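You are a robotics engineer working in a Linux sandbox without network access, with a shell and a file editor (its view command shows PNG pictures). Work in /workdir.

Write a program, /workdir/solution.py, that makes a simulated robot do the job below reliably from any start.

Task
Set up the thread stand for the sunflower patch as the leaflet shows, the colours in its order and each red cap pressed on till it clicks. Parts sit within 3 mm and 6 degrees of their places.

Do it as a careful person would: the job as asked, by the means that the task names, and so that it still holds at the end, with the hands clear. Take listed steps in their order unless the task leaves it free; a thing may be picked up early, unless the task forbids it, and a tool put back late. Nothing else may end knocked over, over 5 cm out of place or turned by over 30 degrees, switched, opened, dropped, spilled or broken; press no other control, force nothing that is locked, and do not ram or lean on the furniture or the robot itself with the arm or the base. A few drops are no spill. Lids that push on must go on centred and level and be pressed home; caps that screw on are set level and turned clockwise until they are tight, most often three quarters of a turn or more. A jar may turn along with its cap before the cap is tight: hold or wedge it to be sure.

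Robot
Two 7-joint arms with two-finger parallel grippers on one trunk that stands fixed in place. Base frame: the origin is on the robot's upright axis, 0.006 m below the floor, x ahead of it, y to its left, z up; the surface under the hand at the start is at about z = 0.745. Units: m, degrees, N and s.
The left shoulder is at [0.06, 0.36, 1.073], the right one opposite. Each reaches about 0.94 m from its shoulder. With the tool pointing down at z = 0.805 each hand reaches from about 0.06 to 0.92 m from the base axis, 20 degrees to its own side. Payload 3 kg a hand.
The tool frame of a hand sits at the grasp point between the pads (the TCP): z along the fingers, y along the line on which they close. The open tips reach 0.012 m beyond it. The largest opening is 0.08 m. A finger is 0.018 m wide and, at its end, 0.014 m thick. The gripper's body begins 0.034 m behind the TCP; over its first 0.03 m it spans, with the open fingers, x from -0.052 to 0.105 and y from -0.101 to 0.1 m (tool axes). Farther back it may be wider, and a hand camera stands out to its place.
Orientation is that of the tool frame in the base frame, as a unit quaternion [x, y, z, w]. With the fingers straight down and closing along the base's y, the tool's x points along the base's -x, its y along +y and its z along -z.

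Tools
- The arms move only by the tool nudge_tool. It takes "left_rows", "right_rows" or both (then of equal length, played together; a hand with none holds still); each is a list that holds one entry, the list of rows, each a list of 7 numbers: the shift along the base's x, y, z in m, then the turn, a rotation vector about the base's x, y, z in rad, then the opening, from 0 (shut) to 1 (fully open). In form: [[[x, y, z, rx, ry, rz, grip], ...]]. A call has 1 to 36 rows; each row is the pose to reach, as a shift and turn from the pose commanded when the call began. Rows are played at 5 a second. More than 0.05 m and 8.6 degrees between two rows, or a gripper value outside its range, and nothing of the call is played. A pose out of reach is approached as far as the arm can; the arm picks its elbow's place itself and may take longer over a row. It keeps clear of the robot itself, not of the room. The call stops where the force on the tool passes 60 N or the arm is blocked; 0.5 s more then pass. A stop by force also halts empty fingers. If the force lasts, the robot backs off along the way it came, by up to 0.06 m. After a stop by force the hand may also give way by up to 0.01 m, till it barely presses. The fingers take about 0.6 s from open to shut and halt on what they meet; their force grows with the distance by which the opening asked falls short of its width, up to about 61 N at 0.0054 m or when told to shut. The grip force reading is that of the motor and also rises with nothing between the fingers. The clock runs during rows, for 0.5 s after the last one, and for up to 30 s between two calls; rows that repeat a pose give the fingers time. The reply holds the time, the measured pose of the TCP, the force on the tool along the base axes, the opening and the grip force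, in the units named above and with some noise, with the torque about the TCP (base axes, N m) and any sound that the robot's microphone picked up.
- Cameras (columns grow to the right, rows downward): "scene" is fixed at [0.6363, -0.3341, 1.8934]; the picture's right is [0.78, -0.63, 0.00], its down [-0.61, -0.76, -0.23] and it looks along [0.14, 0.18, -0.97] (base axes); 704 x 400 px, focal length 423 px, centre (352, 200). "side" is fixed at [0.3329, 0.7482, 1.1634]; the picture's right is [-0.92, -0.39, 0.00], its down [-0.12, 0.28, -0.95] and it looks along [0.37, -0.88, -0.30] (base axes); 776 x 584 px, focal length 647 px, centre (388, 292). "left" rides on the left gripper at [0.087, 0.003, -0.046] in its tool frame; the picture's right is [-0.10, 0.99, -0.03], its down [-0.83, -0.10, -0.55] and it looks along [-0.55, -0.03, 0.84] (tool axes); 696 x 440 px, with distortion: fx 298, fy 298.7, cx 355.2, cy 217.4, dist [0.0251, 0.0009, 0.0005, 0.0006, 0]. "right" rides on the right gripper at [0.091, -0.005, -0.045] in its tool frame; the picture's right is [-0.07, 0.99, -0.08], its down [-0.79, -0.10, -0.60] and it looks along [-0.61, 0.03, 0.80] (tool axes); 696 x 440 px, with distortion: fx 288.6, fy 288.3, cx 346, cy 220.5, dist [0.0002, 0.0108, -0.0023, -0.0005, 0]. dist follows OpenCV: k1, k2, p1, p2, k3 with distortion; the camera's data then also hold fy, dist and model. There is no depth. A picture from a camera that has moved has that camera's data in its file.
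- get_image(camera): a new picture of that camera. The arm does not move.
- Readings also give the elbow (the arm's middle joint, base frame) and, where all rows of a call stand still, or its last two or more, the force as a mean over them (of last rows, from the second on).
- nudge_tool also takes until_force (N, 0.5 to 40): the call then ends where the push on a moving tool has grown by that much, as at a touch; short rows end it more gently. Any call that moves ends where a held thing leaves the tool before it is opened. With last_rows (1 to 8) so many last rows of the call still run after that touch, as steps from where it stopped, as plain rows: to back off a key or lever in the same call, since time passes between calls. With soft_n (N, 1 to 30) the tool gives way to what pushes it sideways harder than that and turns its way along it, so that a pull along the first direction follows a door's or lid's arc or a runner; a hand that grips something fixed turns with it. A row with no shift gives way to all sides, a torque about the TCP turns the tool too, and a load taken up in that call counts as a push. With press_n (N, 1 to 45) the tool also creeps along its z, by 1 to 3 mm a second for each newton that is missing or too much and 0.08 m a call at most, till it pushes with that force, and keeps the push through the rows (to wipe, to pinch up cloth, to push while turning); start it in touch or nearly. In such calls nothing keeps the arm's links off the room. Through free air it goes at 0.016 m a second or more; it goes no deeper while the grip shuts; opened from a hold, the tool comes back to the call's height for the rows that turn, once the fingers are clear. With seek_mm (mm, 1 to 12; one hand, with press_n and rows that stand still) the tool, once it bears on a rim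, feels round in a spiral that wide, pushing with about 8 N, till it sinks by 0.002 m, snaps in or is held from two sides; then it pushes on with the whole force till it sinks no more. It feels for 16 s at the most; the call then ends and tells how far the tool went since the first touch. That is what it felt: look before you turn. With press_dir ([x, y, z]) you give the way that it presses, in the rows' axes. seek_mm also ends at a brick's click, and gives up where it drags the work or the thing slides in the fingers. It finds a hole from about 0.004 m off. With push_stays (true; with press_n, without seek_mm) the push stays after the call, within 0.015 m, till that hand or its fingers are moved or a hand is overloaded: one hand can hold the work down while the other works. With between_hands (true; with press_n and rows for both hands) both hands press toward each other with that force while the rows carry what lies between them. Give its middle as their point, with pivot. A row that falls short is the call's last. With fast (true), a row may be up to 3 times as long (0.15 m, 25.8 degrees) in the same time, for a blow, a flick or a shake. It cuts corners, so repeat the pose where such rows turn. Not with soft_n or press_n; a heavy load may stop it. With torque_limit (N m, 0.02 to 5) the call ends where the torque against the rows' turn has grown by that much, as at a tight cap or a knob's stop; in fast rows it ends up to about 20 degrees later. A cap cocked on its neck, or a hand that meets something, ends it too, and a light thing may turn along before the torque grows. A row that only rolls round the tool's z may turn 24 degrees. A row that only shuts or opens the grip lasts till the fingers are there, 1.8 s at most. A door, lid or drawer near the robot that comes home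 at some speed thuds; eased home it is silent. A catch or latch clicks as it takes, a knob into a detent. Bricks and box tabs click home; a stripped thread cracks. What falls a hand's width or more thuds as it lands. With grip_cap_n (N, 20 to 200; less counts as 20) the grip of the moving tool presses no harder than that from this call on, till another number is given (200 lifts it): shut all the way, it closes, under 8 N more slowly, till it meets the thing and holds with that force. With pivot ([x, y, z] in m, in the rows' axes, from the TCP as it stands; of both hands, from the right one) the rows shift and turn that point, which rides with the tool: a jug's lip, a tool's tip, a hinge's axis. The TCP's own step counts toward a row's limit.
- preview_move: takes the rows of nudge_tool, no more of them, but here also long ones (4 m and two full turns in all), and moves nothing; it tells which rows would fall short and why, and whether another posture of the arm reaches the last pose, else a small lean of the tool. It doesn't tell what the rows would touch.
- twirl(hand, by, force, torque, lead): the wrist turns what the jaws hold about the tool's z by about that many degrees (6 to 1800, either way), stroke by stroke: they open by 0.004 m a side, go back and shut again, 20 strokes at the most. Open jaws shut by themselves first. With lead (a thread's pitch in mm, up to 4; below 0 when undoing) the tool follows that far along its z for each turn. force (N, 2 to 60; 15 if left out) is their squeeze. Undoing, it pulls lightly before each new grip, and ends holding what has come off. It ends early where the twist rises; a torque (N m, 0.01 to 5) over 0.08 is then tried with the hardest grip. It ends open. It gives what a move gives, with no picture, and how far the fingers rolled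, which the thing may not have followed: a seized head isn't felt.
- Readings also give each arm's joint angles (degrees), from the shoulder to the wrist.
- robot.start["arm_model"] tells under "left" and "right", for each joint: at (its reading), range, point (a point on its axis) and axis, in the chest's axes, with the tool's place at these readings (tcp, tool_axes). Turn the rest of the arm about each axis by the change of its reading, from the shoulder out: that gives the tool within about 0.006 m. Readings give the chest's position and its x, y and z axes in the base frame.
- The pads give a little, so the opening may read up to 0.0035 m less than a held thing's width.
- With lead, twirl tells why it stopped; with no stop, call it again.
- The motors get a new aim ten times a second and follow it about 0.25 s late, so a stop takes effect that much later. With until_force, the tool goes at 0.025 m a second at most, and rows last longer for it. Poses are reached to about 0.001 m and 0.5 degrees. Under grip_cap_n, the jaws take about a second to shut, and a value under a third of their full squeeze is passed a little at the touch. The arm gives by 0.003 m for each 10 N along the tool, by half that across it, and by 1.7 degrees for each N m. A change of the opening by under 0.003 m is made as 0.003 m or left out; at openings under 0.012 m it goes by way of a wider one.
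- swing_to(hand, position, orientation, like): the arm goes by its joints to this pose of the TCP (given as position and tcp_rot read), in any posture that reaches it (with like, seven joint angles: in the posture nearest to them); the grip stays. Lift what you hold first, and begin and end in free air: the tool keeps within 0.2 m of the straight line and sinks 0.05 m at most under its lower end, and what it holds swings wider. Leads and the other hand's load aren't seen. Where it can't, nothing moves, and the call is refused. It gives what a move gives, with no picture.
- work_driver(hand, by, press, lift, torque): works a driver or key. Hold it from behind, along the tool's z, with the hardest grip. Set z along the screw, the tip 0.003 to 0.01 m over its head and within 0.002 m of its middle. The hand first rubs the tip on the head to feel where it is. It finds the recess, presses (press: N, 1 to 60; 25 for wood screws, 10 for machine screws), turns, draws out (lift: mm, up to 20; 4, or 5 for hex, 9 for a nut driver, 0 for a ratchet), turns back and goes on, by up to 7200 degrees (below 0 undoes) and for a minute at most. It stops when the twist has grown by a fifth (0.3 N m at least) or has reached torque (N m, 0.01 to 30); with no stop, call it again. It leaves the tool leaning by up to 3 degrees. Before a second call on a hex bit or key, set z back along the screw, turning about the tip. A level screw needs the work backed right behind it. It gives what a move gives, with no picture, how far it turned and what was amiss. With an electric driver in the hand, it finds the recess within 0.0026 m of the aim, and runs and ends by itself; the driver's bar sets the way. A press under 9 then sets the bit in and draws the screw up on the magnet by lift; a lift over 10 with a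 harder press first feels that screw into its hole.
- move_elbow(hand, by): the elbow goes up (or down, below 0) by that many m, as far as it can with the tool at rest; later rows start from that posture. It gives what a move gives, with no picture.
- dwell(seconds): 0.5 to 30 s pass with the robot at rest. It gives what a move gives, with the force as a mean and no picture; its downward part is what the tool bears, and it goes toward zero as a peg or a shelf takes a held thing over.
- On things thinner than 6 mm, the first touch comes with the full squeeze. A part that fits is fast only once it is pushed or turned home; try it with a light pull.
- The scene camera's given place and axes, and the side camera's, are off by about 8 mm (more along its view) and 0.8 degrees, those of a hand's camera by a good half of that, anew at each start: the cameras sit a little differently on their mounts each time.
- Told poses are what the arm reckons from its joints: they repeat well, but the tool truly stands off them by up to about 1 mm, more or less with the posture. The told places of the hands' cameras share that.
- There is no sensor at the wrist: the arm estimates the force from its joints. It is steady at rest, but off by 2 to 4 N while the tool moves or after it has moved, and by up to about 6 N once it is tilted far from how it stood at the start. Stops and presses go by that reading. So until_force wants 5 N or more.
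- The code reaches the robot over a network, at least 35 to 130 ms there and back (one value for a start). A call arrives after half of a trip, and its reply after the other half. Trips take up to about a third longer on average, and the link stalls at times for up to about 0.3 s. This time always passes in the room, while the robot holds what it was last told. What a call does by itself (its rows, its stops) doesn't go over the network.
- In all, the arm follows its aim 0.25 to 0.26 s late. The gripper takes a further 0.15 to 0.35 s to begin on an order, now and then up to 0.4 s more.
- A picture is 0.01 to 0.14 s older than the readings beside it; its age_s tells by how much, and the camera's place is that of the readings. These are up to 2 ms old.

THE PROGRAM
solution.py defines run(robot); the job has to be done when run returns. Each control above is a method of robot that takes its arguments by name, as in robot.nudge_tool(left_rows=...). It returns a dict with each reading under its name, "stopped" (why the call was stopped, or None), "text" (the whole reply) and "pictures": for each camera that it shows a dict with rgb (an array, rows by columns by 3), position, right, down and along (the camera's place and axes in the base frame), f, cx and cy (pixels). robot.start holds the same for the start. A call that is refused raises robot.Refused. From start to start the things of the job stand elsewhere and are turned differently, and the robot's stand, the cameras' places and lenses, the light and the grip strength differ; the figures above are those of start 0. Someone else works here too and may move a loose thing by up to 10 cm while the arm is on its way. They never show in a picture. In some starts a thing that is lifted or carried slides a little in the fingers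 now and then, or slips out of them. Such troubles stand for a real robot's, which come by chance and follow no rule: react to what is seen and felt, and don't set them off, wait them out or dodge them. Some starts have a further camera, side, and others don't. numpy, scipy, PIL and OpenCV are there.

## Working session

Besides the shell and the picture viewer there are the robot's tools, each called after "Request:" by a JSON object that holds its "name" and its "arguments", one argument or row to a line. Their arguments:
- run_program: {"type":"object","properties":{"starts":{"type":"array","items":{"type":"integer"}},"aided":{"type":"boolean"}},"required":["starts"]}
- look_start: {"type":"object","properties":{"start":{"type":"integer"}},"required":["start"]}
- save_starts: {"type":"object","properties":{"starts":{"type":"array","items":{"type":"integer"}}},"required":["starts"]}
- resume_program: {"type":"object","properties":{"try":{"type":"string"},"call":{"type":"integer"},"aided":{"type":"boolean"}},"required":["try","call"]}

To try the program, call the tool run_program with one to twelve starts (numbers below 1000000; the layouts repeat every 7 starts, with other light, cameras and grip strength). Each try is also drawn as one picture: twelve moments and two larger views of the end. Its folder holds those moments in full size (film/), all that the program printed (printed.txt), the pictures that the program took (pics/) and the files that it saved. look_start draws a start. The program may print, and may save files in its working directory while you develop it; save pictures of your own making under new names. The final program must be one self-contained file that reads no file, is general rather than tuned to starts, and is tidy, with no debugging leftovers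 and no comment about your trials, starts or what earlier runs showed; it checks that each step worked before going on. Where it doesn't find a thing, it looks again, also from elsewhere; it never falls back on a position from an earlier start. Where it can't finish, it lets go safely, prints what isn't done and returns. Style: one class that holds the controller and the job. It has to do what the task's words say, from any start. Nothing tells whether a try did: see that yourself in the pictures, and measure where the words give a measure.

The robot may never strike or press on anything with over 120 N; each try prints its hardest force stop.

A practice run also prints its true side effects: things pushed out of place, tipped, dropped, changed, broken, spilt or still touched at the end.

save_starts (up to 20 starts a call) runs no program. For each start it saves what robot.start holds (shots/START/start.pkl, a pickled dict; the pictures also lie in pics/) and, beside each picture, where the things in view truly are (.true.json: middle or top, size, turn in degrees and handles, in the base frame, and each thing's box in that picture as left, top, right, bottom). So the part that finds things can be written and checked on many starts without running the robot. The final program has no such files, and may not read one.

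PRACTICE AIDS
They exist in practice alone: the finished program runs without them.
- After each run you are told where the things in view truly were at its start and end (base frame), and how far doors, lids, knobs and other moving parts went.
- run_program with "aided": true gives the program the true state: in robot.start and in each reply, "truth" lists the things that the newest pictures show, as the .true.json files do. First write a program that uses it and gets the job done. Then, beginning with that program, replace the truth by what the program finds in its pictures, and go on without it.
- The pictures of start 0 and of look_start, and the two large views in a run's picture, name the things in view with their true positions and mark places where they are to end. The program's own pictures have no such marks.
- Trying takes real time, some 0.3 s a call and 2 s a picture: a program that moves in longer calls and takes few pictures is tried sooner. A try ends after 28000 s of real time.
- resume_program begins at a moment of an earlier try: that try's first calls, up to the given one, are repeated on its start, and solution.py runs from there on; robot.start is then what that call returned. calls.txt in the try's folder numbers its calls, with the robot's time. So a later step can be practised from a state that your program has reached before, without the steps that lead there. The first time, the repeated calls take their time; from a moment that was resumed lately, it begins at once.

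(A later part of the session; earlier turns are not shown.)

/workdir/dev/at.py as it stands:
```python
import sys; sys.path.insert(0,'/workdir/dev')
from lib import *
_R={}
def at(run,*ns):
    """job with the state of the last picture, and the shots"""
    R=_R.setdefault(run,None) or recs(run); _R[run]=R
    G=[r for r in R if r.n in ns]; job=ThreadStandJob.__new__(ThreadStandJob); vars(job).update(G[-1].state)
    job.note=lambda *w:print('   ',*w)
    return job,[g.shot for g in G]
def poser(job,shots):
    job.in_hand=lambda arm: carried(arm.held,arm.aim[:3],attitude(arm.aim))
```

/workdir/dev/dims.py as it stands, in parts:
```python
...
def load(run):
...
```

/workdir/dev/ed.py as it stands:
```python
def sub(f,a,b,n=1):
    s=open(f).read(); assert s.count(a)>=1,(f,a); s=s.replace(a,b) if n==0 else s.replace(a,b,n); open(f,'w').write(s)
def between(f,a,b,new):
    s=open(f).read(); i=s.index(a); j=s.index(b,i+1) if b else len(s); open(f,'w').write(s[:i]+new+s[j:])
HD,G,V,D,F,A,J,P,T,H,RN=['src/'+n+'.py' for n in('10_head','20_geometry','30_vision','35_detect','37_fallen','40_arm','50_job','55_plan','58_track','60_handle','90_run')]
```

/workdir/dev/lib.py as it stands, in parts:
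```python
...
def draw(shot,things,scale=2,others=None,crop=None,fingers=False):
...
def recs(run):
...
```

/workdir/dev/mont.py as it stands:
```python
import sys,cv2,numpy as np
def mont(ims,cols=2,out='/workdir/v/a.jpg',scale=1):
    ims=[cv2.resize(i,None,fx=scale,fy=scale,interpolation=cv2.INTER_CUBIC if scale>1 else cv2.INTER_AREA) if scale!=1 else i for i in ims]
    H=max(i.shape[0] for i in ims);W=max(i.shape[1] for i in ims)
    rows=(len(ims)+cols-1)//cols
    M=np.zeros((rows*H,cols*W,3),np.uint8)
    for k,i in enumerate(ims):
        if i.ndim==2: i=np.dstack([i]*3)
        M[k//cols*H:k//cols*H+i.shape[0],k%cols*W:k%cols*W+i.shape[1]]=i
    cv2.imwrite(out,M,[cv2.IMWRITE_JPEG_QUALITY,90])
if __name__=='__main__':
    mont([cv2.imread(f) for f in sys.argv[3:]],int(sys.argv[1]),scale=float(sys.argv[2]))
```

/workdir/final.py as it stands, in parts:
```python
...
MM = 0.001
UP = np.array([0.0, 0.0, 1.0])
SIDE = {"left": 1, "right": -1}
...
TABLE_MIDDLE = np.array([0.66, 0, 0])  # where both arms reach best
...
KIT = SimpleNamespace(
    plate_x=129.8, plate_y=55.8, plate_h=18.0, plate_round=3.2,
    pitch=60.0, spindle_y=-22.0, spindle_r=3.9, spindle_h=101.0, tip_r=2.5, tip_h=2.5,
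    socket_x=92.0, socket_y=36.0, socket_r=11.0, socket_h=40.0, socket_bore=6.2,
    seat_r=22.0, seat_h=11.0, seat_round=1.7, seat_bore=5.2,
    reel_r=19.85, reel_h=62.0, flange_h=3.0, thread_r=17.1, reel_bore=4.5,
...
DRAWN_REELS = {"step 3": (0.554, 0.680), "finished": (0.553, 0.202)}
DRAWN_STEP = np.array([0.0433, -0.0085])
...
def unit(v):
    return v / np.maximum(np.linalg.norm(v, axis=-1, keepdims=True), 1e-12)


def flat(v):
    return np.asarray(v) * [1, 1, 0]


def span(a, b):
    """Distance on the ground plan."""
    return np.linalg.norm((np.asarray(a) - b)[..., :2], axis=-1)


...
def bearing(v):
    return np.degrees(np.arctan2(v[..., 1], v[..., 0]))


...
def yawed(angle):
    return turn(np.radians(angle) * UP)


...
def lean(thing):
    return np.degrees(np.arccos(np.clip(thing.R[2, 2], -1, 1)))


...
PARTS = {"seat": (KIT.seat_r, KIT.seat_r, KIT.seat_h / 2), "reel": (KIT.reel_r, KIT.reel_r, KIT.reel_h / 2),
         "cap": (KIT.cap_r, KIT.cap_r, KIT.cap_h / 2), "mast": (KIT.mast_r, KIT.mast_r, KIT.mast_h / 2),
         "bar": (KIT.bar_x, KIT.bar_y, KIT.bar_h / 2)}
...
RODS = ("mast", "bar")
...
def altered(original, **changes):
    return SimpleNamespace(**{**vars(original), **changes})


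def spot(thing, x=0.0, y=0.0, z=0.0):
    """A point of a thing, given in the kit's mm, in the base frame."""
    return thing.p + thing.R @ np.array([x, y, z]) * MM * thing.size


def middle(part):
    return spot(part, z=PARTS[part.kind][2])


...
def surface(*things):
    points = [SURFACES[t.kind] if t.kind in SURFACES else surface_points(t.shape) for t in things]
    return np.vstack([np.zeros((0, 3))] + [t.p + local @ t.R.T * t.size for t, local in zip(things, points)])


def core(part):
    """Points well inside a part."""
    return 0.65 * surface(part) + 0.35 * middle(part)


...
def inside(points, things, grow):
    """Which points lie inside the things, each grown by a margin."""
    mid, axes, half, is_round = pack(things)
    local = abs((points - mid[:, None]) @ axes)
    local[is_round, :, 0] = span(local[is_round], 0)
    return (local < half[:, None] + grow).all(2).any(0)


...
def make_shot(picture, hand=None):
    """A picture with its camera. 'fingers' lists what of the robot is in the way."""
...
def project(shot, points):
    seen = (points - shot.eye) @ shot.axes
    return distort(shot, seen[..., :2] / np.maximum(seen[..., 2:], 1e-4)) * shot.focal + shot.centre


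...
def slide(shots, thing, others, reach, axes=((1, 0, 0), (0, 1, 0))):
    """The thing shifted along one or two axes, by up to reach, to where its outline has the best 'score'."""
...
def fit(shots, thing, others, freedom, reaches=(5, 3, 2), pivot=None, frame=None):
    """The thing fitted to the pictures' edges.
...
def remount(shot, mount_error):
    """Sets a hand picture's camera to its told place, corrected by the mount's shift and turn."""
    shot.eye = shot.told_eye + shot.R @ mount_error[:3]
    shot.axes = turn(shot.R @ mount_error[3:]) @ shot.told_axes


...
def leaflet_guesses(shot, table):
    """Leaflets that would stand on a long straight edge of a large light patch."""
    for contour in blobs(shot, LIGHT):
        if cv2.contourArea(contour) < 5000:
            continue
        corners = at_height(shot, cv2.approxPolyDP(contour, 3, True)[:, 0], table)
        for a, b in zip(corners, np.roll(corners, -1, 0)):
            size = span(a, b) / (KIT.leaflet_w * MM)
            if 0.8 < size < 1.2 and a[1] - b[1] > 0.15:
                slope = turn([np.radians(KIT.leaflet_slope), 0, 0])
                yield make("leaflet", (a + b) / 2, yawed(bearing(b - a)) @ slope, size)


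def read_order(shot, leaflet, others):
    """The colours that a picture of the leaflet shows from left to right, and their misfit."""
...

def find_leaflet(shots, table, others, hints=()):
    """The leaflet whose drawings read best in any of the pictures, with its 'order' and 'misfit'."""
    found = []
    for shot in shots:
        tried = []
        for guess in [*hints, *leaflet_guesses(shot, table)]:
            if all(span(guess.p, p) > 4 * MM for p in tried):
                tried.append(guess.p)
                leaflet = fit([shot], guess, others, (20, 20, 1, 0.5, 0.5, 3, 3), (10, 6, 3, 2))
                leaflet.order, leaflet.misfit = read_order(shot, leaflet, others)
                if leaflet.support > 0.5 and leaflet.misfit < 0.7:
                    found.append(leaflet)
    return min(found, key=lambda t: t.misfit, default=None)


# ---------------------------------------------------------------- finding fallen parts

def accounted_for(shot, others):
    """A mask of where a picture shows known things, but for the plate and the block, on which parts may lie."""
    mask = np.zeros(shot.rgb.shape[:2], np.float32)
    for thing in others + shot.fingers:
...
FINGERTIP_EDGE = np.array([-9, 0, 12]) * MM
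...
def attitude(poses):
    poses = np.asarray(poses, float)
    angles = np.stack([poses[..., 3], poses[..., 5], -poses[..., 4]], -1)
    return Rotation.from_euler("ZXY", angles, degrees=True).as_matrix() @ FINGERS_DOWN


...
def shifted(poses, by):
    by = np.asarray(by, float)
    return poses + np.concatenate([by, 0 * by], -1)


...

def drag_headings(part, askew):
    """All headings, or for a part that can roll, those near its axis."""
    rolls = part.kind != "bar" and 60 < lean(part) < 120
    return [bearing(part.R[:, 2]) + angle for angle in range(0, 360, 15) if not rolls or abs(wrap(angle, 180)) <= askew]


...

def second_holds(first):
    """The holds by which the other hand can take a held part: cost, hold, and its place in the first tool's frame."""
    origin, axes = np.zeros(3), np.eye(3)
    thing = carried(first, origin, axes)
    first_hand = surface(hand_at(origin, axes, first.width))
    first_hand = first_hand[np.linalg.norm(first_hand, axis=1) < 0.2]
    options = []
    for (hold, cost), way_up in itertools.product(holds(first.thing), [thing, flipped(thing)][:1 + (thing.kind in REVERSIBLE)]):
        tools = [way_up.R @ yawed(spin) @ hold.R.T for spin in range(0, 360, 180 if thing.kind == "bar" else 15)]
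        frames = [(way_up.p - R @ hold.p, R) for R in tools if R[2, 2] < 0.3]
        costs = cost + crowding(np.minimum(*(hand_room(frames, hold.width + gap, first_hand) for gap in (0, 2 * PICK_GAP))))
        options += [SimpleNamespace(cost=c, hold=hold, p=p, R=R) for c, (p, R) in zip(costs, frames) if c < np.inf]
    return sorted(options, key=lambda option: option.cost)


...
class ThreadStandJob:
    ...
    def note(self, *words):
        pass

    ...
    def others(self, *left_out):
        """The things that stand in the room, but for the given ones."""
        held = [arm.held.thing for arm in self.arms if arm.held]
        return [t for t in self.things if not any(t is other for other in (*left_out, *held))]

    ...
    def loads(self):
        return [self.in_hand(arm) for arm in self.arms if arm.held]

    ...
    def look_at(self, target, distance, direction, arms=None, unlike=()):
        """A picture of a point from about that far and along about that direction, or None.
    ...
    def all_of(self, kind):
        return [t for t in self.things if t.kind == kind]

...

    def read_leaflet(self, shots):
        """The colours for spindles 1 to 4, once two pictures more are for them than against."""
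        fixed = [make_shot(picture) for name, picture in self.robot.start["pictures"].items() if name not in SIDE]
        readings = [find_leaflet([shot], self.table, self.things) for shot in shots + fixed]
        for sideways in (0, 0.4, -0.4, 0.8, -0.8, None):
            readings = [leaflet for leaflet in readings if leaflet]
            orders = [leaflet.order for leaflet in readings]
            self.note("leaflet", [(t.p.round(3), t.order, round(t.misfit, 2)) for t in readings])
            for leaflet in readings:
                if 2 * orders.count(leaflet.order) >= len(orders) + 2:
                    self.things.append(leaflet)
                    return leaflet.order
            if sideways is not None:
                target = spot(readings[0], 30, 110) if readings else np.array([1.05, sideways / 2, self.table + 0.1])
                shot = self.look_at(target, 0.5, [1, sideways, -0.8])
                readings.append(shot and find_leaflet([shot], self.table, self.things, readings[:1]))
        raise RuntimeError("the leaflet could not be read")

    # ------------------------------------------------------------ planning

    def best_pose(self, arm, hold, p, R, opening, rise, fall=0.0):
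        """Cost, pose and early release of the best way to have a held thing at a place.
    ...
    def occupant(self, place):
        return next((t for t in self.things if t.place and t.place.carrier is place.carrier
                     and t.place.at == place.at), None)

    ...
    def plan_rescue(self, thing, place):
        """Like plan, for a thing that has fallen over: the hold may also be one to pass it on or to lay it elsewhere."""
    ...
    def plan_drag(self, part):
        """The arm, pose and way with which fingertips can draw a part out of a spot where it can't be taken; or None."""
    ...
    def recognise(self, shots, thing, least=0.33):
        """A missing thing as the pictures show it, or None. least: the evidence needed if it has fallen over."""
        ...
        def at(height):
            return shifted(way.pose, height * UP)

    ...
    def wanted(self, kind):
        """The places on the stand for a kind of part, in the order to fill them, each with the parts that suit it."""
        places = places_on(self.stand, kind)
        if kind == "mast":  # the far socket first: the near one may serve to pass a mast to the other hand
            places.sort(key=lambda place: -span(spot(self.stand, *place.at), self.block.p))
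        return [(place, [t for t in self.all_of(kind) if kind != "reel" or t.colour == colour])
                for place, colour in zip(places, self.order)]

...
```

```bash
cd /workdir && python3 dev/odd.py runs/021_* | sed "s/\['\(right\|left\) hand out of reach, approached as far as the arm can: row 1'\]/ELB/g" | cut -c1-900
```

```text
== 021_start39 
== 021_start40 #87 hold reel d3,-1,-6 r0,14,0 s-0.10>0.17 | #127 hold reel d2,-3,-6 r-0,12,-0 s-0.08>0.21 | #243 miss 21/21 | #244 sought 0.129 [-2.554 2.969]
== 021_start41 #56 ELB | #92 meas reel d-3,-0,0 s0.84/1.0 | #92 meas reel d-2,3,0 s0.48/0.5 | #104 meas stand d1,-3,0 s0.58/0.1 | #116 meas reel d-1,3,0 s0.58/0.9 | #192 plan cap r c3.0 h-302 p35 | #233 miss 21/21 | #234 sought -0.200 [ 1.272 -0.460] | #250 miss 20/21 | #251 sought -0.544 [ 3.034 -2.477]
== 021_start42 #66 ELB | #164 miss 8/10 | #165 sought 1.992 [-0.449 -0.478]
== 021_start43 #93 meas reel d-3,-2,0 s0.65/0.2 | #206 plan mast r c0.5 h0 p35 STOP | #261 ELB
== 021_start44 #54 ELB | #93 ELB | #123 ELB
== 021_start45 #26 ELB
== 021_start46 #129 ELB | #257 ELB
== 021_start47 #25 meas stand d-1,3,0 s0.24/0.1 | #30 meas stand d-2,3,-0 s0.08/0.8 | #37 found again stand [ 0.775 -0.107 0.731] [ 0.720 -0.093 0.731] 0.000 | #80 hold seat d0,0,-3 r0,-0,0 s0.39>0.39 | #106 meas reel d-1,-3,0 s0.48/0.3 | #172 miss 10/9 | #173 sought 2.842 [ 1.344 -2.066] | #192 stopped in row 5 (right hand): the held thing left the tool; the comma..commanded pose is now the measured one'] | #193 LOST cap [ 0.723 -0.409 0.867 -54.683 27.946 0.122] | #200 found again cap [ 0.724 -0.409 0.731] [ 0.722 -0.405 0.731] 0.000 | #201 ELB | #281 plan bar r c4.9 h-281 p30 | #288 ELB | #289 stopped in row 4 (right hand): the held thing left the tool; the comma..commanded pose is now the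 measured one'] | #290 LOST bar [ 0.580 -0.174 0.827 -281.498 29.983 0.054] | #298 found again bar [ 0.590 -0.125 0.731] [ 0.627 -0.144 0.731] 0.000 | #298 plan bar r c4.0 h-111 p-10
== 021_start48 #79 ELB | #101 ELB | #188 stopped in row 2 (right hand): the force on the tool passed its limit ..commanded pose is now the measured one'] | #234 ELB | #243 stopped in row 13 (right hand): the held thing left the tool; the comm..commanded pose is now the measured one'] | #244 LOST mast [ 0.828 -0.054 0.977 -3.198 28.392 -0.491] | #252 found again mast [ 0.828 -0.055 0.748] [ 0.837 -0.076 0.754] 87.617
== 021_start49 #78 meas reel d-2,4,0 s0.02/1.0 | #81 ELB | #85 ELB | #87 found again reel [0.703 0.258 0.746] [0.733 0.323 0.746 ] 0.000 | #89 meas reel d1,-3,0 s0.51/0.4 | #183 stopped in row 6 (right hand): the force on the tool passed its limit ..commanded pose is now the measured one']
== 021_start50 #93 meas reel d-3,-3,0 s0.57/0.4 | #153 meas stand d-3,1,0 s0.65/0.2 | #221 plan mast r c0.5 h0 p35 STOP | #276 ELB
```

```bash
cd /workdir && grep -v '^  #' runs/021_start45/log.txt | cut -c1-200 | grep -v 'stock \(reel\|seat\|cap\|block\)' | sed 's/  */ /g' | cut -c1-170; cat > /tmp/t.py <<'E'
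import sys; sys.path.insert(0,'dev')
from lib import *
R=recs('021_start45'); print([r.n for r in R])
mont([draw(r.shot,R[-1].things,0.66) for r in R[-9:]],3)
E
python3 /tmp/t.py
```

```text
[1] table 0.7380
[1] stock stand [(([ 0.809, -0.093]), (0.84))]
[3] stock bar [(([ 0.651, -0.125]), (0.99))]
[8] calibrated 0.7352 0.9929 {'left': ([ 0.0083, 0.002 , -0.0079, 0.0063, -0.0016, 0.0042]), 'right': ([ 0.0011, -0.0007, 0.0011, -0.0008, 0.0028, -0.007 ])}
[8] stock stand [(([ 0.807, -0.103]), (0.94))]
[10] stock bar [(([ 0.651, -0.134]), (0.99))]
[17] calibrated 0.7356 0.9936 {'left': ([ 0.0083, 0.0019, -0.0085, 0.0064, -0.001 , 0.0039]), 'right': ([ 0.0015, -0.0007, 0.0008, -0.0006, 0.0022, -0.0073])}
[17] reel [0.7844 0.1859 0.7356] [0.4682 0.3741 0.1263] [26.24 5.69 0.01 1.7 3.64 14.99]
[17] reel [0.7016 0.1211 0.7356] [0.1401 0.1919 0.318 ] [ 0.01 9.34 26.48 20.73 11.09 2.23]
[17] reel [0.6461 0.1625 0.7356] [0.2052 0.1422 0.1013] [21.36 7.37 1.83 0. 1.98 9.72]
[17] reel [0.8511 0.2669 0.7356] [0.4625 0.2423 0.3016] [12.43 14.95 2.9 1.62 0.02 4.48]
[17] reel [0.7645 0.2853 0.7356] [0.2548 0.1931 0.3267] [ 1.74 18.28 15.78 10.74 4.5 0.04]
[17] reel [0.6147 0.0692 0.7356] [0.1275 0.2161 0.1333] [ 8.19 0.03 7.07 8.4 17.33 18.55]
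[18] leaflet [(([1.037, 0.009, 0.736]), ['yellow', 'blue', 'green', 'brown'], (0.41)), (([1.035, 0.036, 0.736]), ['brown', 'yellow', 'blue', 'green'], (0.2)), (([1.044, 0
[18] leaflet [(([1.037, 0.009, 0.736]), ['yellow', 'blue', 'green', 'brown'], (0.41)), (([1.035, 0.036, 0.736]), ['brown', 'yellow', 'blue', 'green'], (0.2)), (([1.044, 0
[18] leaflet [(([1.037, 0.009, 0.736]), ['yellow', 'blue', 'green', 'brown'], (0.41)), (([1.035, 0.036, 0.736]), ['brown', 'yellow', 'blue', 'green'], (0.2)), (([1.044, 0
[19] leaflet [(([1.037, 0.009, 0.736]), ['yellow', 'blue', 'green', 'brown'], (0.41)), (([1.035, 0.036, 0.736]), ['brown', 'yellow', 'blue', 'green'], (0.2)), (([1.044, 0
[19] leaflet [(([1.037, 0.009, 0.736]), ['yellow', 'blue', 'green', 'brown'], (0.41)), (([1.035, 0.036, 0.736]), ['brown', 'yellow', 'blue', 'green'], (0.2)), (([1.044, 0
[20] leaflet [(([1.037, 0.009, 0.736]), ['yellow', 'blue', 'green', 'brown'], (0.41)), (([1.035, 0.036, 0.736]), ['brown', 'yellow', 'blue', 'green'], (0.2)), (([1.044, 0
cpu 20.2934
[3, 5, 7, 10, 12, 14, 16, 18, 21, 23, 25, 28, 30, 33, 36]
```

View /workdir/v/a.jpg

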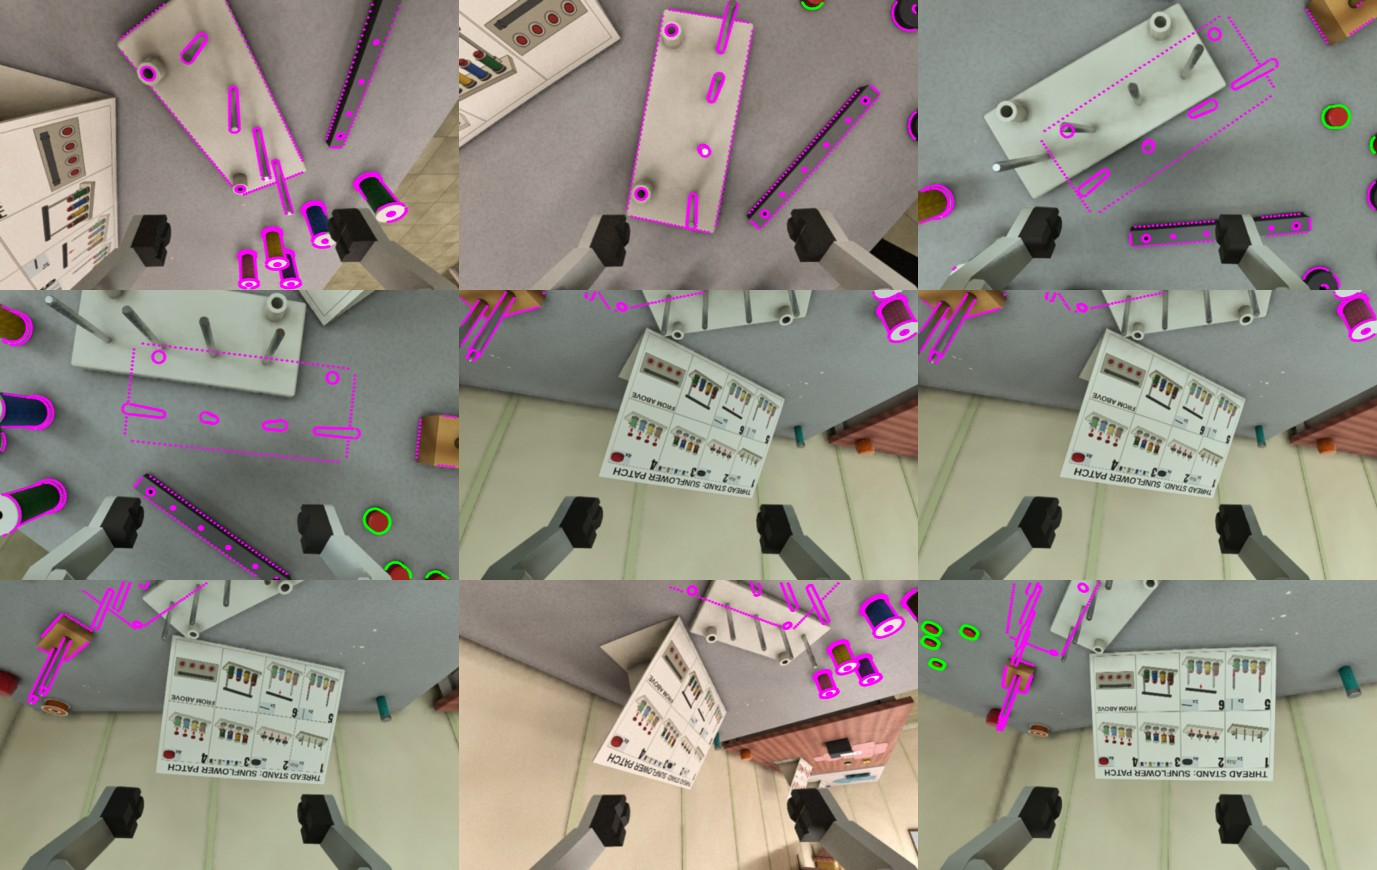

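```bash
cd /workdir && grep leaflet runs/021_start45/log.txt | tail -1 | sed "s/[]('[)]//g; s/  */ /g"; for d in runs/01[45]_* runs/021_*; do grep '] leaflet' $d/log.txt | tail -1 | python3 -c "
import sys,re
l=sys.stdin.read(); print('${d:5}',' '.join(''.join(w[0]+w[1] for w in re.findall('[a-z]+',a))[:8]+':'+b for a,b in re.findall(r\"(\['.*?'\]), \(([0-9.]+)\)\",l)))"; done | awk '{s=$1; delete c; for(i=2;i<=NF;i++){split($i,a,":"); c[a[1]]=c[a[1]]" "a[2]}; for(k in c) s=s" "k c[k]; print s}'
```

```text
20 leaflet 1.037, 0.009, 0.736, yellow, blue, green, brown, 0.41, 1.035, 0.036, 0.736, brown, yellow, blue, green, 0.2, 1.044, 0.02 , 0.736, brown, yellow, blue, green, 0.11
014_start20 yeblbrgr 0.07 0.04
014_start21 bryegrbl 0.03 0.12
014_start22 bryegrbl 0.1 0.08 0.17
014_start23 grbrblye 0.03 0.02
014_start24 bryeblgr 0.09 0.53 0.13
014_start25 yeblbrgr 0.08 0.29 0.07
014_start26 bryegrbl 0.04 0.06 0.12
014_start27 yeblbrgr 0.07 0.09
014_start28 bryegrbl 0.06 0.06
014_start29 bryegrbl 0.11 0.08
014_start30 grbrblye 0.07 0.05
014_start31 bryeblgr 0.17 0.07
015_start25 yeblbrgr 0.08 0.29 0.07
015_start27 yeblbrgr 0.07 0.09
015_start28 bryegrbl 0.06 0.06
015_start30 grbrblye 0.07 0.05
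015_start31 bryeblgr 0.17 0.05 0.06 yeblgrbr 0.31
015_start32 yeblbrgr 0.04 0.1 0.07 0.05
015_start33 bryegrbl 0.33 0.05
015_start34 yeblbrgr 0.07 0.04
015_start35 bryegrbl 0.14 0.03
015_start36 bryegrbl 0.06 0.1 0.08 0.14
015_start37 grbrblye 0.02 0.18 0.09
015_start38 bryeblgr 0.16 0.2
021_start39 yeblbrgr 0.09 0.27 0.11
021_start40 bryegrbl 0.05 0.02 0.05
021_start41 yeblbrgr 0.1 0.15
021_start42 bryegrbl 0.01 0.04 0.08
021_start43 bryegrbl 0.03 0.04
021_start44 grbrblye 0.19 0.28 0.16
021_start45 bryeblgr 0.2 0.11 yeblgrbr 0.41
021_start46 yeblbrgr 0.03 0.07 0.08
021_start47 bryegrbl 0.14 0.09
021_start48 yeblbrgr 0.02 0.09
021_start49 bryegrbl 0.21 0.2
021_start50 bryegrbl 0.13 0.08 0.04
```

```bash
cd /workdir && cat > /tmp/t.py <<'E'
import sys; sys.path.insert(0,'dev')
from lib import *
R=recs('021_start45'); T=R[-1].things; table=R[-1].table; ims=[]; hints=[]
for r in R:
    remount(r.shot,R[-1].mount_errors[r.shot.hand])
    l=find_leaflet([r.shot],table,T)
    if l: hints.append(l); print(r.n,l.p,bearing(l.R[:,0]),l.size,l.support,l.share,l.order,l.misfit); ims.append(draw(r.shot,[l],0.66))
for r in R[-4:]:
    print(r.n,len(list(leaflet_guesses(r.shot,table))))
    for h in hints:
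        l=fit([r.shot],h,T,(20,20,1,.5,.5,3,3),(10,6,3,2)); print('   ',l.p,'%.1f %.3f %.2f %.2f'%(bearing(l.R[:,0]),l.size,l.support,l.share),read_order(r.shot,l,T))
    ims.append(draw(r.shot,[l],0.66))
mont(ims[:6],3)
E
python3 /tmp/t.py
```

```text
16 [1.0372 0.0087 0.7356] -120.99814454691561 0.8791611178504559 1.0 0.3 ['yellow', 'blue', 'green', 'brown'] 0.4075282287269459
28 2
    [1.0402 0.0088 0.7357] -121.1 0.898 0.74 1.00 (['yellow', 'blue', 'green', 'brown'], np.float64(1.968641310626072))
30 12
    [1.0402 0.0068 0.7357] -121.1 0.898 0.70 1.00 (['yellow', 'purple', 'green', 'brown'], np.float64(1.696186242192387))
33 19
    [1.0384 0.0191 0.7357] -118.8 0.905 0.78 1.00 (['pink', 'brown', 'green', 'yellow'], np.float64(3.770611646973572))
36 11
    [1.0398 0.0043 0.7357] -120.9 0.899 0.68 1.00 (['yellow', 'purple', 'green', 'brown'], np.float64(2.9327816266659994))
```

```bash
cd /workdir && cat >> /tmp/t.py <<'E'
r=R[-1]
for g in leaflet_guesses(r.shot,table):
    l=fit([r.shot],g,T,(20,20,1,.5,.5,3,3),(10,6,3,2)); print('g  ',l.p,'%.1f %.3f %.2f %.2f'%(bearing(l.R[:,0]),l.size,l.support,l.share),read_order(r.shot,l,T))
ims=[]
for r,l in ((R[-1],l),(R[-3],l)):
    im=draw(r.shot,[l],2)
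    page=np.array([KIT.leaflet_w,KIT.leaflet_h]); M=((np.array(list(DRAWN_REELS.values()))[:,None]+np.arange(4)[:,None]*DRAWN_STEP-[.5,0])*page).reshape(-1,2)
    for u in project(r.shot,l.p+M@l.R[:,:2].T*MM*l.size): cv2.circle(im,tuple((u*2+1).astype(int)),3,(0,0,255),1)
    c=(project(r.shot,spot(l,0,150))*2).astype(float); ims.append(cv2.getRectSubPix(im,(680,560),tuple(c))[::-1,::-1].copy())
mont(ims,2)
E
python3 /tmp/t.py | tail -11 | sort -u; python3 - <<'E'
import sys; sys.path.insert(0,'/workdir/dev')
from lib import *
for n in range(39,51):
    st=pickle.loads(pickle.load(open(f'/workdir/runs/021_start{n}/recs.pkl','rb'))[-1])['state']
    for t in st['things']:
        if t.kind=='leaflet': print(n%7,t.p,'%.1f %.3f kit %.3f'%(bearing(t.R[:,0]),t.size,st['size']))
E
```

```text
g   [ 1.3109 -1.4626  0.7356] -70.5 0.971 0.51 0.49 (['pink', 'brown', 'yellow', 'green'], np.float64(9.328313476478545))
g   [ 1.4209 -0.8919  0.7356] -57.7 1.038 0.26 1.00 (['blue', 'brown', 'green', 'pink'], np.float64(14.377652703481807))
g   [ 1.6743 -0.3607  0.7355] -31.5 0.980 0.35 0.82 (['pink', 'purple', 'green', 'brown'], np.float64(12.230172430660197))
g   [ 1.7979 -0.1681  0.7355] -21.5 1.025 0.34 0.86 (['green', 'brown', 'yellow', 'pink'], np.float64(5.119392934406184))
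g   [ 3.8089 -1.5605  0.7356] -33.6 1.136 0.00 1.00 (['brown', 'yellow', 'pink', 'purple'], np.float64(13.100767155712395))
g   [ 4.0838 -1.8573  0.7356] -66.7 0.801 0.00 1.00 (['blue', 'purple', 'brown', 'pink'], np.float64(11.780587303775725))
g   [ 5.5012 -3.5444  0.7356] -61.5 0.911 0.14 1.00 (['green', 'yellow', 'brown', 'pink'], np.float64(16.609483622583557))
g   [1.0568 0.0324 0.7356] -120.9 0.901 0.73 1.00 (['brown', 'pink', 'yellow', 'green'], np.float64(3.9018091805258357))
g   [1.0642 0.0447 0.7356] -120.9 0.835 0.61 1.00 (['green', 'brown', 'pink', 'yellow'], np.float64(5.600797159237155))
g   [1.0642 0.0448 0.7356] -121.0 0.835 0.61 1.00 (['green', 'brown', 'pink', 'yellow'], np.float64(5.127675359256774))
g   [1.3599 0.0048 0.7356] -21.8 1.031 0.25 1.00 (['brown', 'yellow', 'green', 'pink'], np.float64(5.093248519764706))
4 [ 0.9444 -0.0248  0.747 ] -107.9 0.999 kit 0.967
5 [ 0.974  -0.1256  0.7321] -90.7 0.987 kit 0.940
6 [ 0.9996 -0.1016  0.7477] -106.5 1.057 kit 0.952
0 [ 1.0866 -0.0255  0.7462] -85.9 0.988 kit 0.955
1 [0.9574 0.2159 0.7306] -101.0 0.987 kit 0.968
2 [ 1.0566 -0.0387  0.7373] -94.1 1.050 kit 0.984
4 [ 0.9447 -0.022   0.7483] -108.0 1.016 kit 0.967
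5 [ 0.9783 -0.1417  0.7312] -90.8 0.974 kit 0.937
6 [ 0.9911 -0.1001  0.7489] -107.0 1.050 kit 0.950
0 [ 1.0905 -0.0574  0.7461] -85.3 0.990 kit 0.953
1 [0.9642 0.2138 0.7288] -100.7 0.991 kit 0.969
```

View /workdir/v/a.jpg

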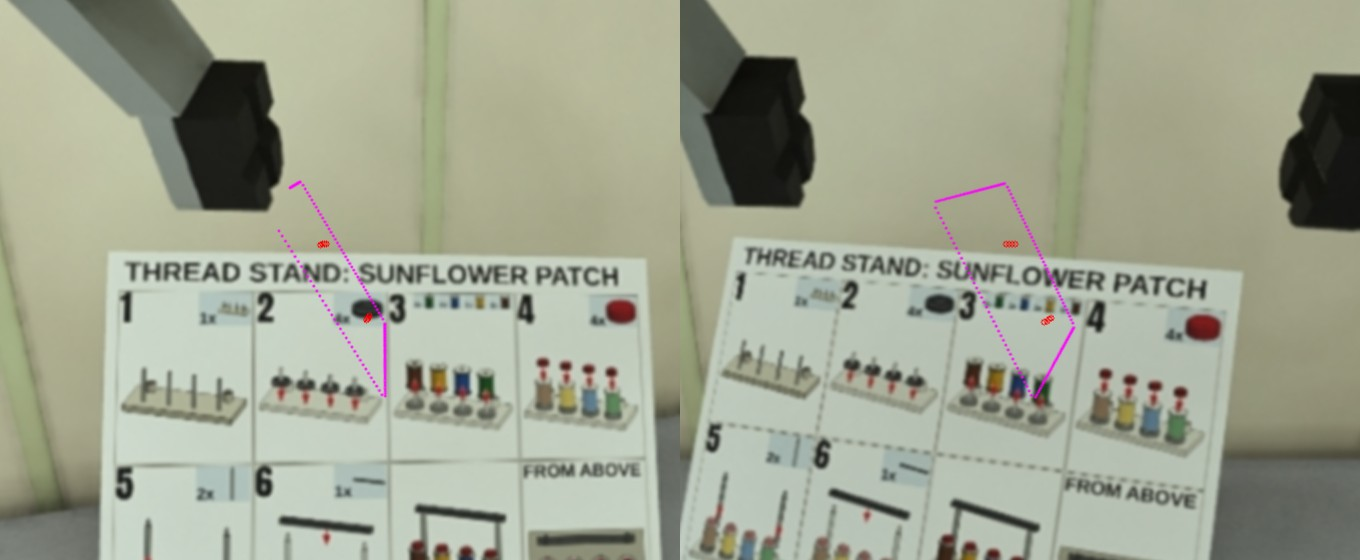

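```bash
cd /workdir && python3 - <<'E'
import sys; sys.path.insert(0,'dev')
from ed import *
sub(D,'''            if 0.8 < size < 1.2 and a[1] - b[1] > 0.15:''','''            if 0.7 < size < 1.2 and a[1] - b[1] > 0.15 and span((a + b) / 2, TABLE_MIDDLE) < 0.8:''')
between(D,'def find_leaflet(',None,'''def find_leaflet(shots, table, others, hints=()):
    """The leaflet whose drawings read best in any of the pictures, with its 'order' and 'misfit'; or None."""
    found = []
    for shot in shots:
        tried = []
        for guess in [*hints, *leaflet_guesses(shot, table)]:
            if all(span(guess.p, p) > 0.02 for p in tried):
                tried.append(guess.p)
                sized = [slide([shot], altered(guess, size=size), others, 0.06, guess.R.T[:1])
                         for size in np.arange(0.85, 1.16, 0.025)]
                fitted = [fit([shot], page, others, (20, 20, 1, 0.5, 0.5, 3, 3), (10, 6, 3, 2))
                          for page in sorted(sized, key=lambda page: -page.score)[:4]]
                leaflet = max(fitted, key=lambda page: page.evidence)
                leaflet.order, leaflet.misfit = read_order(shot, leaflet, others)
                if leaflet.evidence > 0.2 and leaflet.share > 0.5 and leaflet.misfit < 0.7:
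                    found.append(leaflet)
    return min(found, key=lambda t: t.misfit, default=None)


''')
between(J,'    def read_leaflet(',None,'''    def read_leaflet(self, shots):
        """The colours for spindles 1 to 4, once two close pictures agree on them."""
        fixed = [make_shot(picture) for name, picture in self.robot.start["pictures"].items() if name not in SIDE]
        kit = list(self.things)
        leaflet = find_leaflet(shots + fixed, self.table, kit)
        views, orders = [], []
        for sideways in (0, 0.4, -0.4, 0.8, -0.8, 0.2, -0.2):
            self.things = kit + [leaflet] if leaflet else kit
            target = spot(leaflet, 0, 130) if leaflet else np.array([1.05, sideways / 2, self.table + 0.1])
            shot = self.look_at(target, 0.45, [1, sideways, -0.8], unlike=views)
            seen = shot and find_leaflet([shot], self.table, kit, self.all_of("leaflet"))
            views += [shot] if shot else []
            if seen:
                self.note("leaflet", seen.p, seen.size, seen.order, seen.misfit, seen.evidence)
                if seen.order in orders:
                    return seen.order
                leaflet = seen
                orders.append(seen.order)
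        raise RuntimeError("the leaflet could not be read")

''')
E
cat > /tmp/t.py <<'E'
import sys; sys.path.insert(0,'dev')
from lib import *
for d in sys.argv[1:]:
    R=[r for r in recs(d[5:]) if not r.order]; T=[t for t in R[-1].things if t.kind!='leaflet']; table=R[-1].table; out=[]; t0=time.time(); hints=[]
    F=[]
    for f in glob.glob(d+'/pics/000_s*.png'):
        j=json.load(open(f[:-3]+'json')); j['rgb']=cv2.imread(f)[:,:,::-1]; F.append(make_shot(j))
    for r in R: remount(r.shot,R[-1].mount_errors[r.shot.hand])
    for i,s in enumerate(F+[r.shot for r in R]):
        l=find_leaflet([s],table,T,hints[:1] if i>=len(F)+10 else [])
        if l: hints.append(l); out.append('%d:%s %.2f/%.1f/%.2f'%(i-len(F),''.join(c[1] for c in l.order),l.misfit,l.evidence,l.size))
    print(d[-2:],'%.0fs'%(time.time()-t0),*out)
E
export OMP_NUM_THREADS=1; python3 /tmp/t.py runs/021_* > /tmp/a.txt 2>&1 & python3 /tmp/t.py runs/015_start3* > /tmp/b.txt 2>&1; wait; cat /tmp/a.txt /tmp/b.txt
```

```text
39 2s -2:elrr 0.26/0.7/1.00 -1:elrr 0.11/0.5/1.01
40 2s -2:rerl 0.02/0.5/0.95 -1:rerl 0.04/0.5/0.97
41 3s -2:elrr 0.10/0.7/1.06 -1:elrr 0.15/0.7/1.05
42 2s -2:rerl 0.04/0.4/0.97 -1:rerl 0.08/0.7/0.97
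43 3s -2:rerl 0.03/0.5/0.99 -1:rerl 0.04/0.7/0.96
44 3s -2:rrle 0.28/0.5/1.05 -1:rrle 0.16/0.6/1.06
45 5s -2:relr 0.20/0.7/0.96 -1:relr 0.11/0.5/0.96 10:relr 0.05/0.7/0.97 11:relr 0.03/0.7/0.98 12:relr 0.04/0.7/0.97 13:relr 0.01/0.7/0.97 14:relr 0.07/0.7/0.98
46 4s -2:elrr 0.07/0.7/1.01 -1:elrr 0.08/0.5/1.01
47 2s -2:rerl 0.14/0.7/0.97 -1:rerl 0.07/0.6/0.96
48 3s -2:elrr 0.02/0.7/1.05 10:elrr 0.10/0.7/1.05
49 3s -2:rerl 0.21/0.7/0.99 -1:rerl 0.20/0.7/1.00
50 3s -2:rerl 0.08/0.7/0.99 -1:rerl 0.04/0.7/1.02
30 2s -2:rrle 0.08/0.7/1.04 -1:rrle 0.05/0.7/1.05
31 4s -1:relr 0.17/0.6/0.97 10:relr 0.05/0.7/0.98 11:relr 0.06/0.7/0.99
32 3s -2:elrr 0.07/0.7/1.01 -1:elrr 0.05/0.7/1.02
33 2s -2:rerl 0.33/0.7/0.98 -1:rerl 0.05/0.5/0.99
34 3s -2:elrr 0.07/0.6/1.05 -1:elrr 0.05/0.7/1.04
35 2s -2:rerl 0.14/0.7/0.96 -1:rerl 0.04/0.5/0.98
36 4s -2:rerl 0.08/0.7/0.97 -1:rerl 0.16/0.5/0.95
37 2s -2:rrle 0.18/0.5/1.05 -1:rrle 0.09/0.6/1.04
38 2s -2:relr 0.16/0.7/0.98 -1:relr 0.20/0.6/0.96
```

```bash
cd /workdir && python3 - <<'E'
import sys; sys.path.insert(0,'dev')
from ed import *
between(A,'def drag_headings','def second_holds','''def can_roll(part):
    return part.kind != "bar" and 60 < lean(part) < 120


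def drag_poses(part):
    """Poses that have the shut fingertips on top of a part: their edge, or their middle if it can roll."""
    def poses_at(spots, pitches, tip):
        poses = np.array([(*point, heading, pitch, 0) for point in spots for heading in range(0, 360, 15) for pitch in pitches])
        return shifted(poses, -attitude(poses) @ tip)

    if can_roll(part):
        radius, _, half = PARTS[part.kind]
        return poses_at([spot(part, z=share * half) for share in (0.2, 0.6, 1, 1.6)], range(0, 36, 7),
                        (FINGERTIP_EDGE + radius * MM * part.size) * UP)
    points = surface(part)
    top = points[points[:, 2] > points[:, 2].max() - MM]
    rim = np.unique([top[np.argmax(top @ yawed(angle)[:, 0])] for angle in range(0, 360, 30)], axis=0)
    return poses_at(rim + 4 * MM * unit(top.mean(0) - rim), range(0, 60, 11), FINGERTIP_EDGE)


def drag_ways(part, others):
    """The level ways along which a part can slide to more room or into reach, the best first."""
    inner, obstacles = core(part), surface(*others)
    low, tall = (KDTree(flat(obstacles[obstacles[:, 2] > inner[:, 2].min() + height])) for height in (2 * MM, 0.035))

    def merit(way):
        points = inner + way
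        room = np.minimum(low.query(flat(points))[0], 0.04) + 0.5 * np.minimum(tall.query(flat(points))[0], 0.13)
        return (room - 0.3 * np.maximum(span(points, TABLE_MIDDLE), 0.1)).mean() - 0.03 * span(way, 0)

    def free(way):  # it finds its own way round what it only grazes
        return not inside(inner + way, others, 0).any()

    headings = bearing(part.R[:, 2]) + np.arange(0, 360, 180 if can_roll(part) else 15)
    lengths = np.arange(0.01, 0.21 if part.kind in RODS else 0.11, 0.01)
    ways = [way for heading in headings for way in itertools.takewhile(free, np.outer(lengths, yawed(heading)[:, 0]))]
    return sorted(ways, key=merit, reverse=True)


''')
E
cat > /tmp/t.py <<'E'
import sys; sys.path.insert(0,'dev')
from mc import *
job,shots=at('021_start48',247,249,250,251,252); job.note=lambda *w:None
t=[t for t in job.all_of('mast') if not t.place][0]; s=job.recognise(shots,t); t.p,t.R=s.p,s.R; print(t.p,middle(t),lean(t))
place=[p for p,_ in job.wanted('mast') if not job.occupant(p)][0]
print((np.array(drag_ways(t,job.others(t)))@job.stand.R/MM).round()[:,0])
for k in range(3):
    p=job.plan_drag(t); print(p and (p.arm.hand,p.pose,p.way@job.stand.R))
    t.p=t.p+p.way; r=job.plan_rescue(t,place); print(r and (r.cost,r.pose))
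    if r: break
E
python3 /tmp/t.py
```

```text
[ 0.8378 -0.0762  0.7541] [ 0.841  -0.0023  0.7572] 87.61788127882097
[-156. -146.   78. -166.   68.   88. -137.   59.   98. -176.   49.  107. -127.   39.  117. -185.  127.   29.  137. -117. -195.  146.   20.  156. -107.  166.   10.  -98.  -88.  -10.  -78.  -20.  -68.
  -29.  -59.  -49.  -39.]
('right', array([ 0.8342, -0.0614,  0.7717,  0.    , 14.    ,  0.    ]), array([ 0.078 ,  0.0176, -0.    ]))
(np.float64(5.138085166694291), array([   0.8353,   -0.1343,    0.7638, -272.4638,   15.    ,    0.    ]))
```

```bash
cd /workdir && wc -l src/*.py && cat build.sh && cat dev/tail.py && cat dev/resume.py && ls runs | head -50
```

```text
    53 src/10_head.py
   261 src/20_geometry.py
   155 src/30_vision.py
   255 src/35_detect.py
   202 src/37_fallen.py
   328 src/40_arm.py
   285 src/50_job.py
   161 src/55_plan.py
   123 src/58_track.py
   247 src/60_handle.py
   103 src/90_run.py
  2173 total
#!/bin/bash
cd /workdir; cat src/*.py > final.py; cat final.py dev/tail.py $@ > solution.py; python3 -c "import ast;ast.parse(open('solution.py').read())"


# ---- development hooks
import pickle as _pk, time as _tm, traceback as _tb, copy as _cp
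np.set_printoptions(suppress=True,linewidth=250,precision=4)
def _fmt(w):
    if isinstance(w,(float,np.floating)): return '%.4f'%w
    return str(w).replace('np.float64','').replace('array','')
class _Spy:
    def __init__(s,r,log): s._r=r; s._log=log; s.start=r.start; s.Refused=r.Refused; s.n=0
    def __getattr__(s,name):
        def f(**k):
            s.n+=1
            try: rep=getattr(s._r,name)(**k)
            except s._r.Refused as e:
                s._log('  #%d %s REFUSED %s'%(s.n,name,e)); raise
            if name!='get_image':
                h=k.get('hand') or ('left' if 'left_rows' in k else 'right')
                extra=[l for l in rep['text'].split('\n') if not l.startswith(('left_','right_','chest','time_s')) and 'joints allow' not in l and 'so far' not in l]
                rows=k.get(h+'_rows',[[[0]*7]])[0]
                s._log('  #%d %s %s t=%s n=%d d=%s %s -> %s F%s w%s/%s q%s %s %s'%(s.n,name[:5],h[0],rep.get('time_s'),len(rows),np.round(np.array(rows[-1][:3])*1000,1),{a:b for a,b in k.items() if 'rows' not in a} or '',rep.get(h+'_position'),rep.get(h+'_contact_force'),rep.get(h+'_gripper_width'),rep.get(h+'_grasp_force'),[int(q) for q in rep.get(h+'_joint angles',[])],rep['stopped'] or '',extra or ''))
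            s.truth=rep.get('truth')
            return rep
        return f
def run(robot):
    fh=open('log.txt','w'); recs=[]; t0=_tm.process_time()
    def log(*w): fh.write(' '.join(_fmt(x) for x in w)+'\n'); fh.flush()
    spy=_Spy(robot,log)
    class Dev(ThreadStandJob):
        def note(self,*w): log('[%d]'%(_tm.process_time()-t0),*w)
        def travel(self,arm,goal):
            todo=globals().get('_DROP',{}).get(arm.held and arm.held.thing.kind)
            if todo and span(arm.aim,goal)>0.08:
                f=todo.pop(0)
                if f is not None:
                    self.park(self.partner(arm)); P=self.route(arm,arm.aim,goal,0.025)
                    k=next(i for i,p in enumerate(P) if span(p,arm.aim)>=f*span(goal,arm.aim))
                    self.play(arm,P[:k+1]); log('FORCED DROP',arm.aim); arm.opening=self.width(arm)+0.004
                    self.play(arm,P[k+1:k+5]+[P[min(k+4,len(P)-1)]]*3); self.set_fingers(arm,0); self.readings.update(self.robot.dwell(seconds=2)); return False
            return super().travel(arm,goal)
        def look(self,arm):
            s=super().look(arm)
            state={k:v for k,v in vars(self).items() if k not in('robot','readings','wanted')}
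            for a in self.arms: a.camera.rgb=np.zeros(a.camera.rgb.shape[:2]+(0,))
            recs.append(_pk.dumps(dict(n=spy.n,shot=altered(s,rgb=None),state=state,truth=spy.truth)))
            log('  #%d look %s'%(spy.n,arm.hand)); return s
    try:
        if '_STATE' in globals():
            spy.n=_N+2; spy.start=dict(robot.start); spy.start['pictures']={h:robot.get_image(camera=h)['pictures'][h] for h in SIDE}
        job=Dev(spy)
        if '_STATE' in globals():
            vars(job).update(_pk.loads(_STATE)['state'])
            job.block=job.all_of('block')[0]
            for t in job.things: t.shape=SHAPES[t.kind]
            for a in job.arms: a.aim=job.measured(a); a.free_moves=0; a.camera=make_shot(spy.start['pictures'][a.hand])
        if '_experiment' in globals(): _experiment(job)
        elif '_STATE' in globals():
            for kind in PARTS:
                if len(job.mounted(kind))<len(job.wanted(kind)):
                    for a in job.arms:
                        if a.held: job.deliver(a,next(p for p,parts in job.wanted(kind) if not job.occupant(p) and any(t is a.held.thing for t in parts)))
                    job.do_step(kind)
                    if globals().get('_UNTIL',kind)==kind: break
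        else: job.run()
    except Exception:
        log(_tb.format_exc()); print(_tb.format_exc()[-300:])
    _pk.dump(recs,open('recs.pkl','wb')); log('cpu',_tm.process_time()-t0)
# resume.py RUN N [extra.py]: builds solution.py with the job's state as of the last picture up to call N
import sys,pickle,subprocess,glob
from types import SimpleNamespace
N=int(sys.argv[2]); B=[b for b in pickle.load(open(f'/workdir/runs/{sys.argv[1]}/recs.pkl','rb')) if pickle.loads(b)['n']<=N]
print('state of call',pickle.loads(B[-1])['n'])
open('/tmp/state.py','w').write(f'\n_N={N}\n_STATE={B[-1]!r}\n')
subprocess.run(['/workdir/build.sh','/tmp/state.py']+sys.argv[3:])
014_start20
014_start21
014_start22
014_start23
014_start24
014_start25
014_start26
014_start27
014_start28
014_start29
014_start30
014_start31
015_start25
015_start27
015_start28
015_start30
015_start31
015_start32
015_start33
015_start34
015_start35
015_start36
015_start37
015_start38
021_start39
021_start40
021_start41
021_start42
021_start43
021_start44
021_start45
021_start46
021_start47
021_start48
021_start49
021_start50
```

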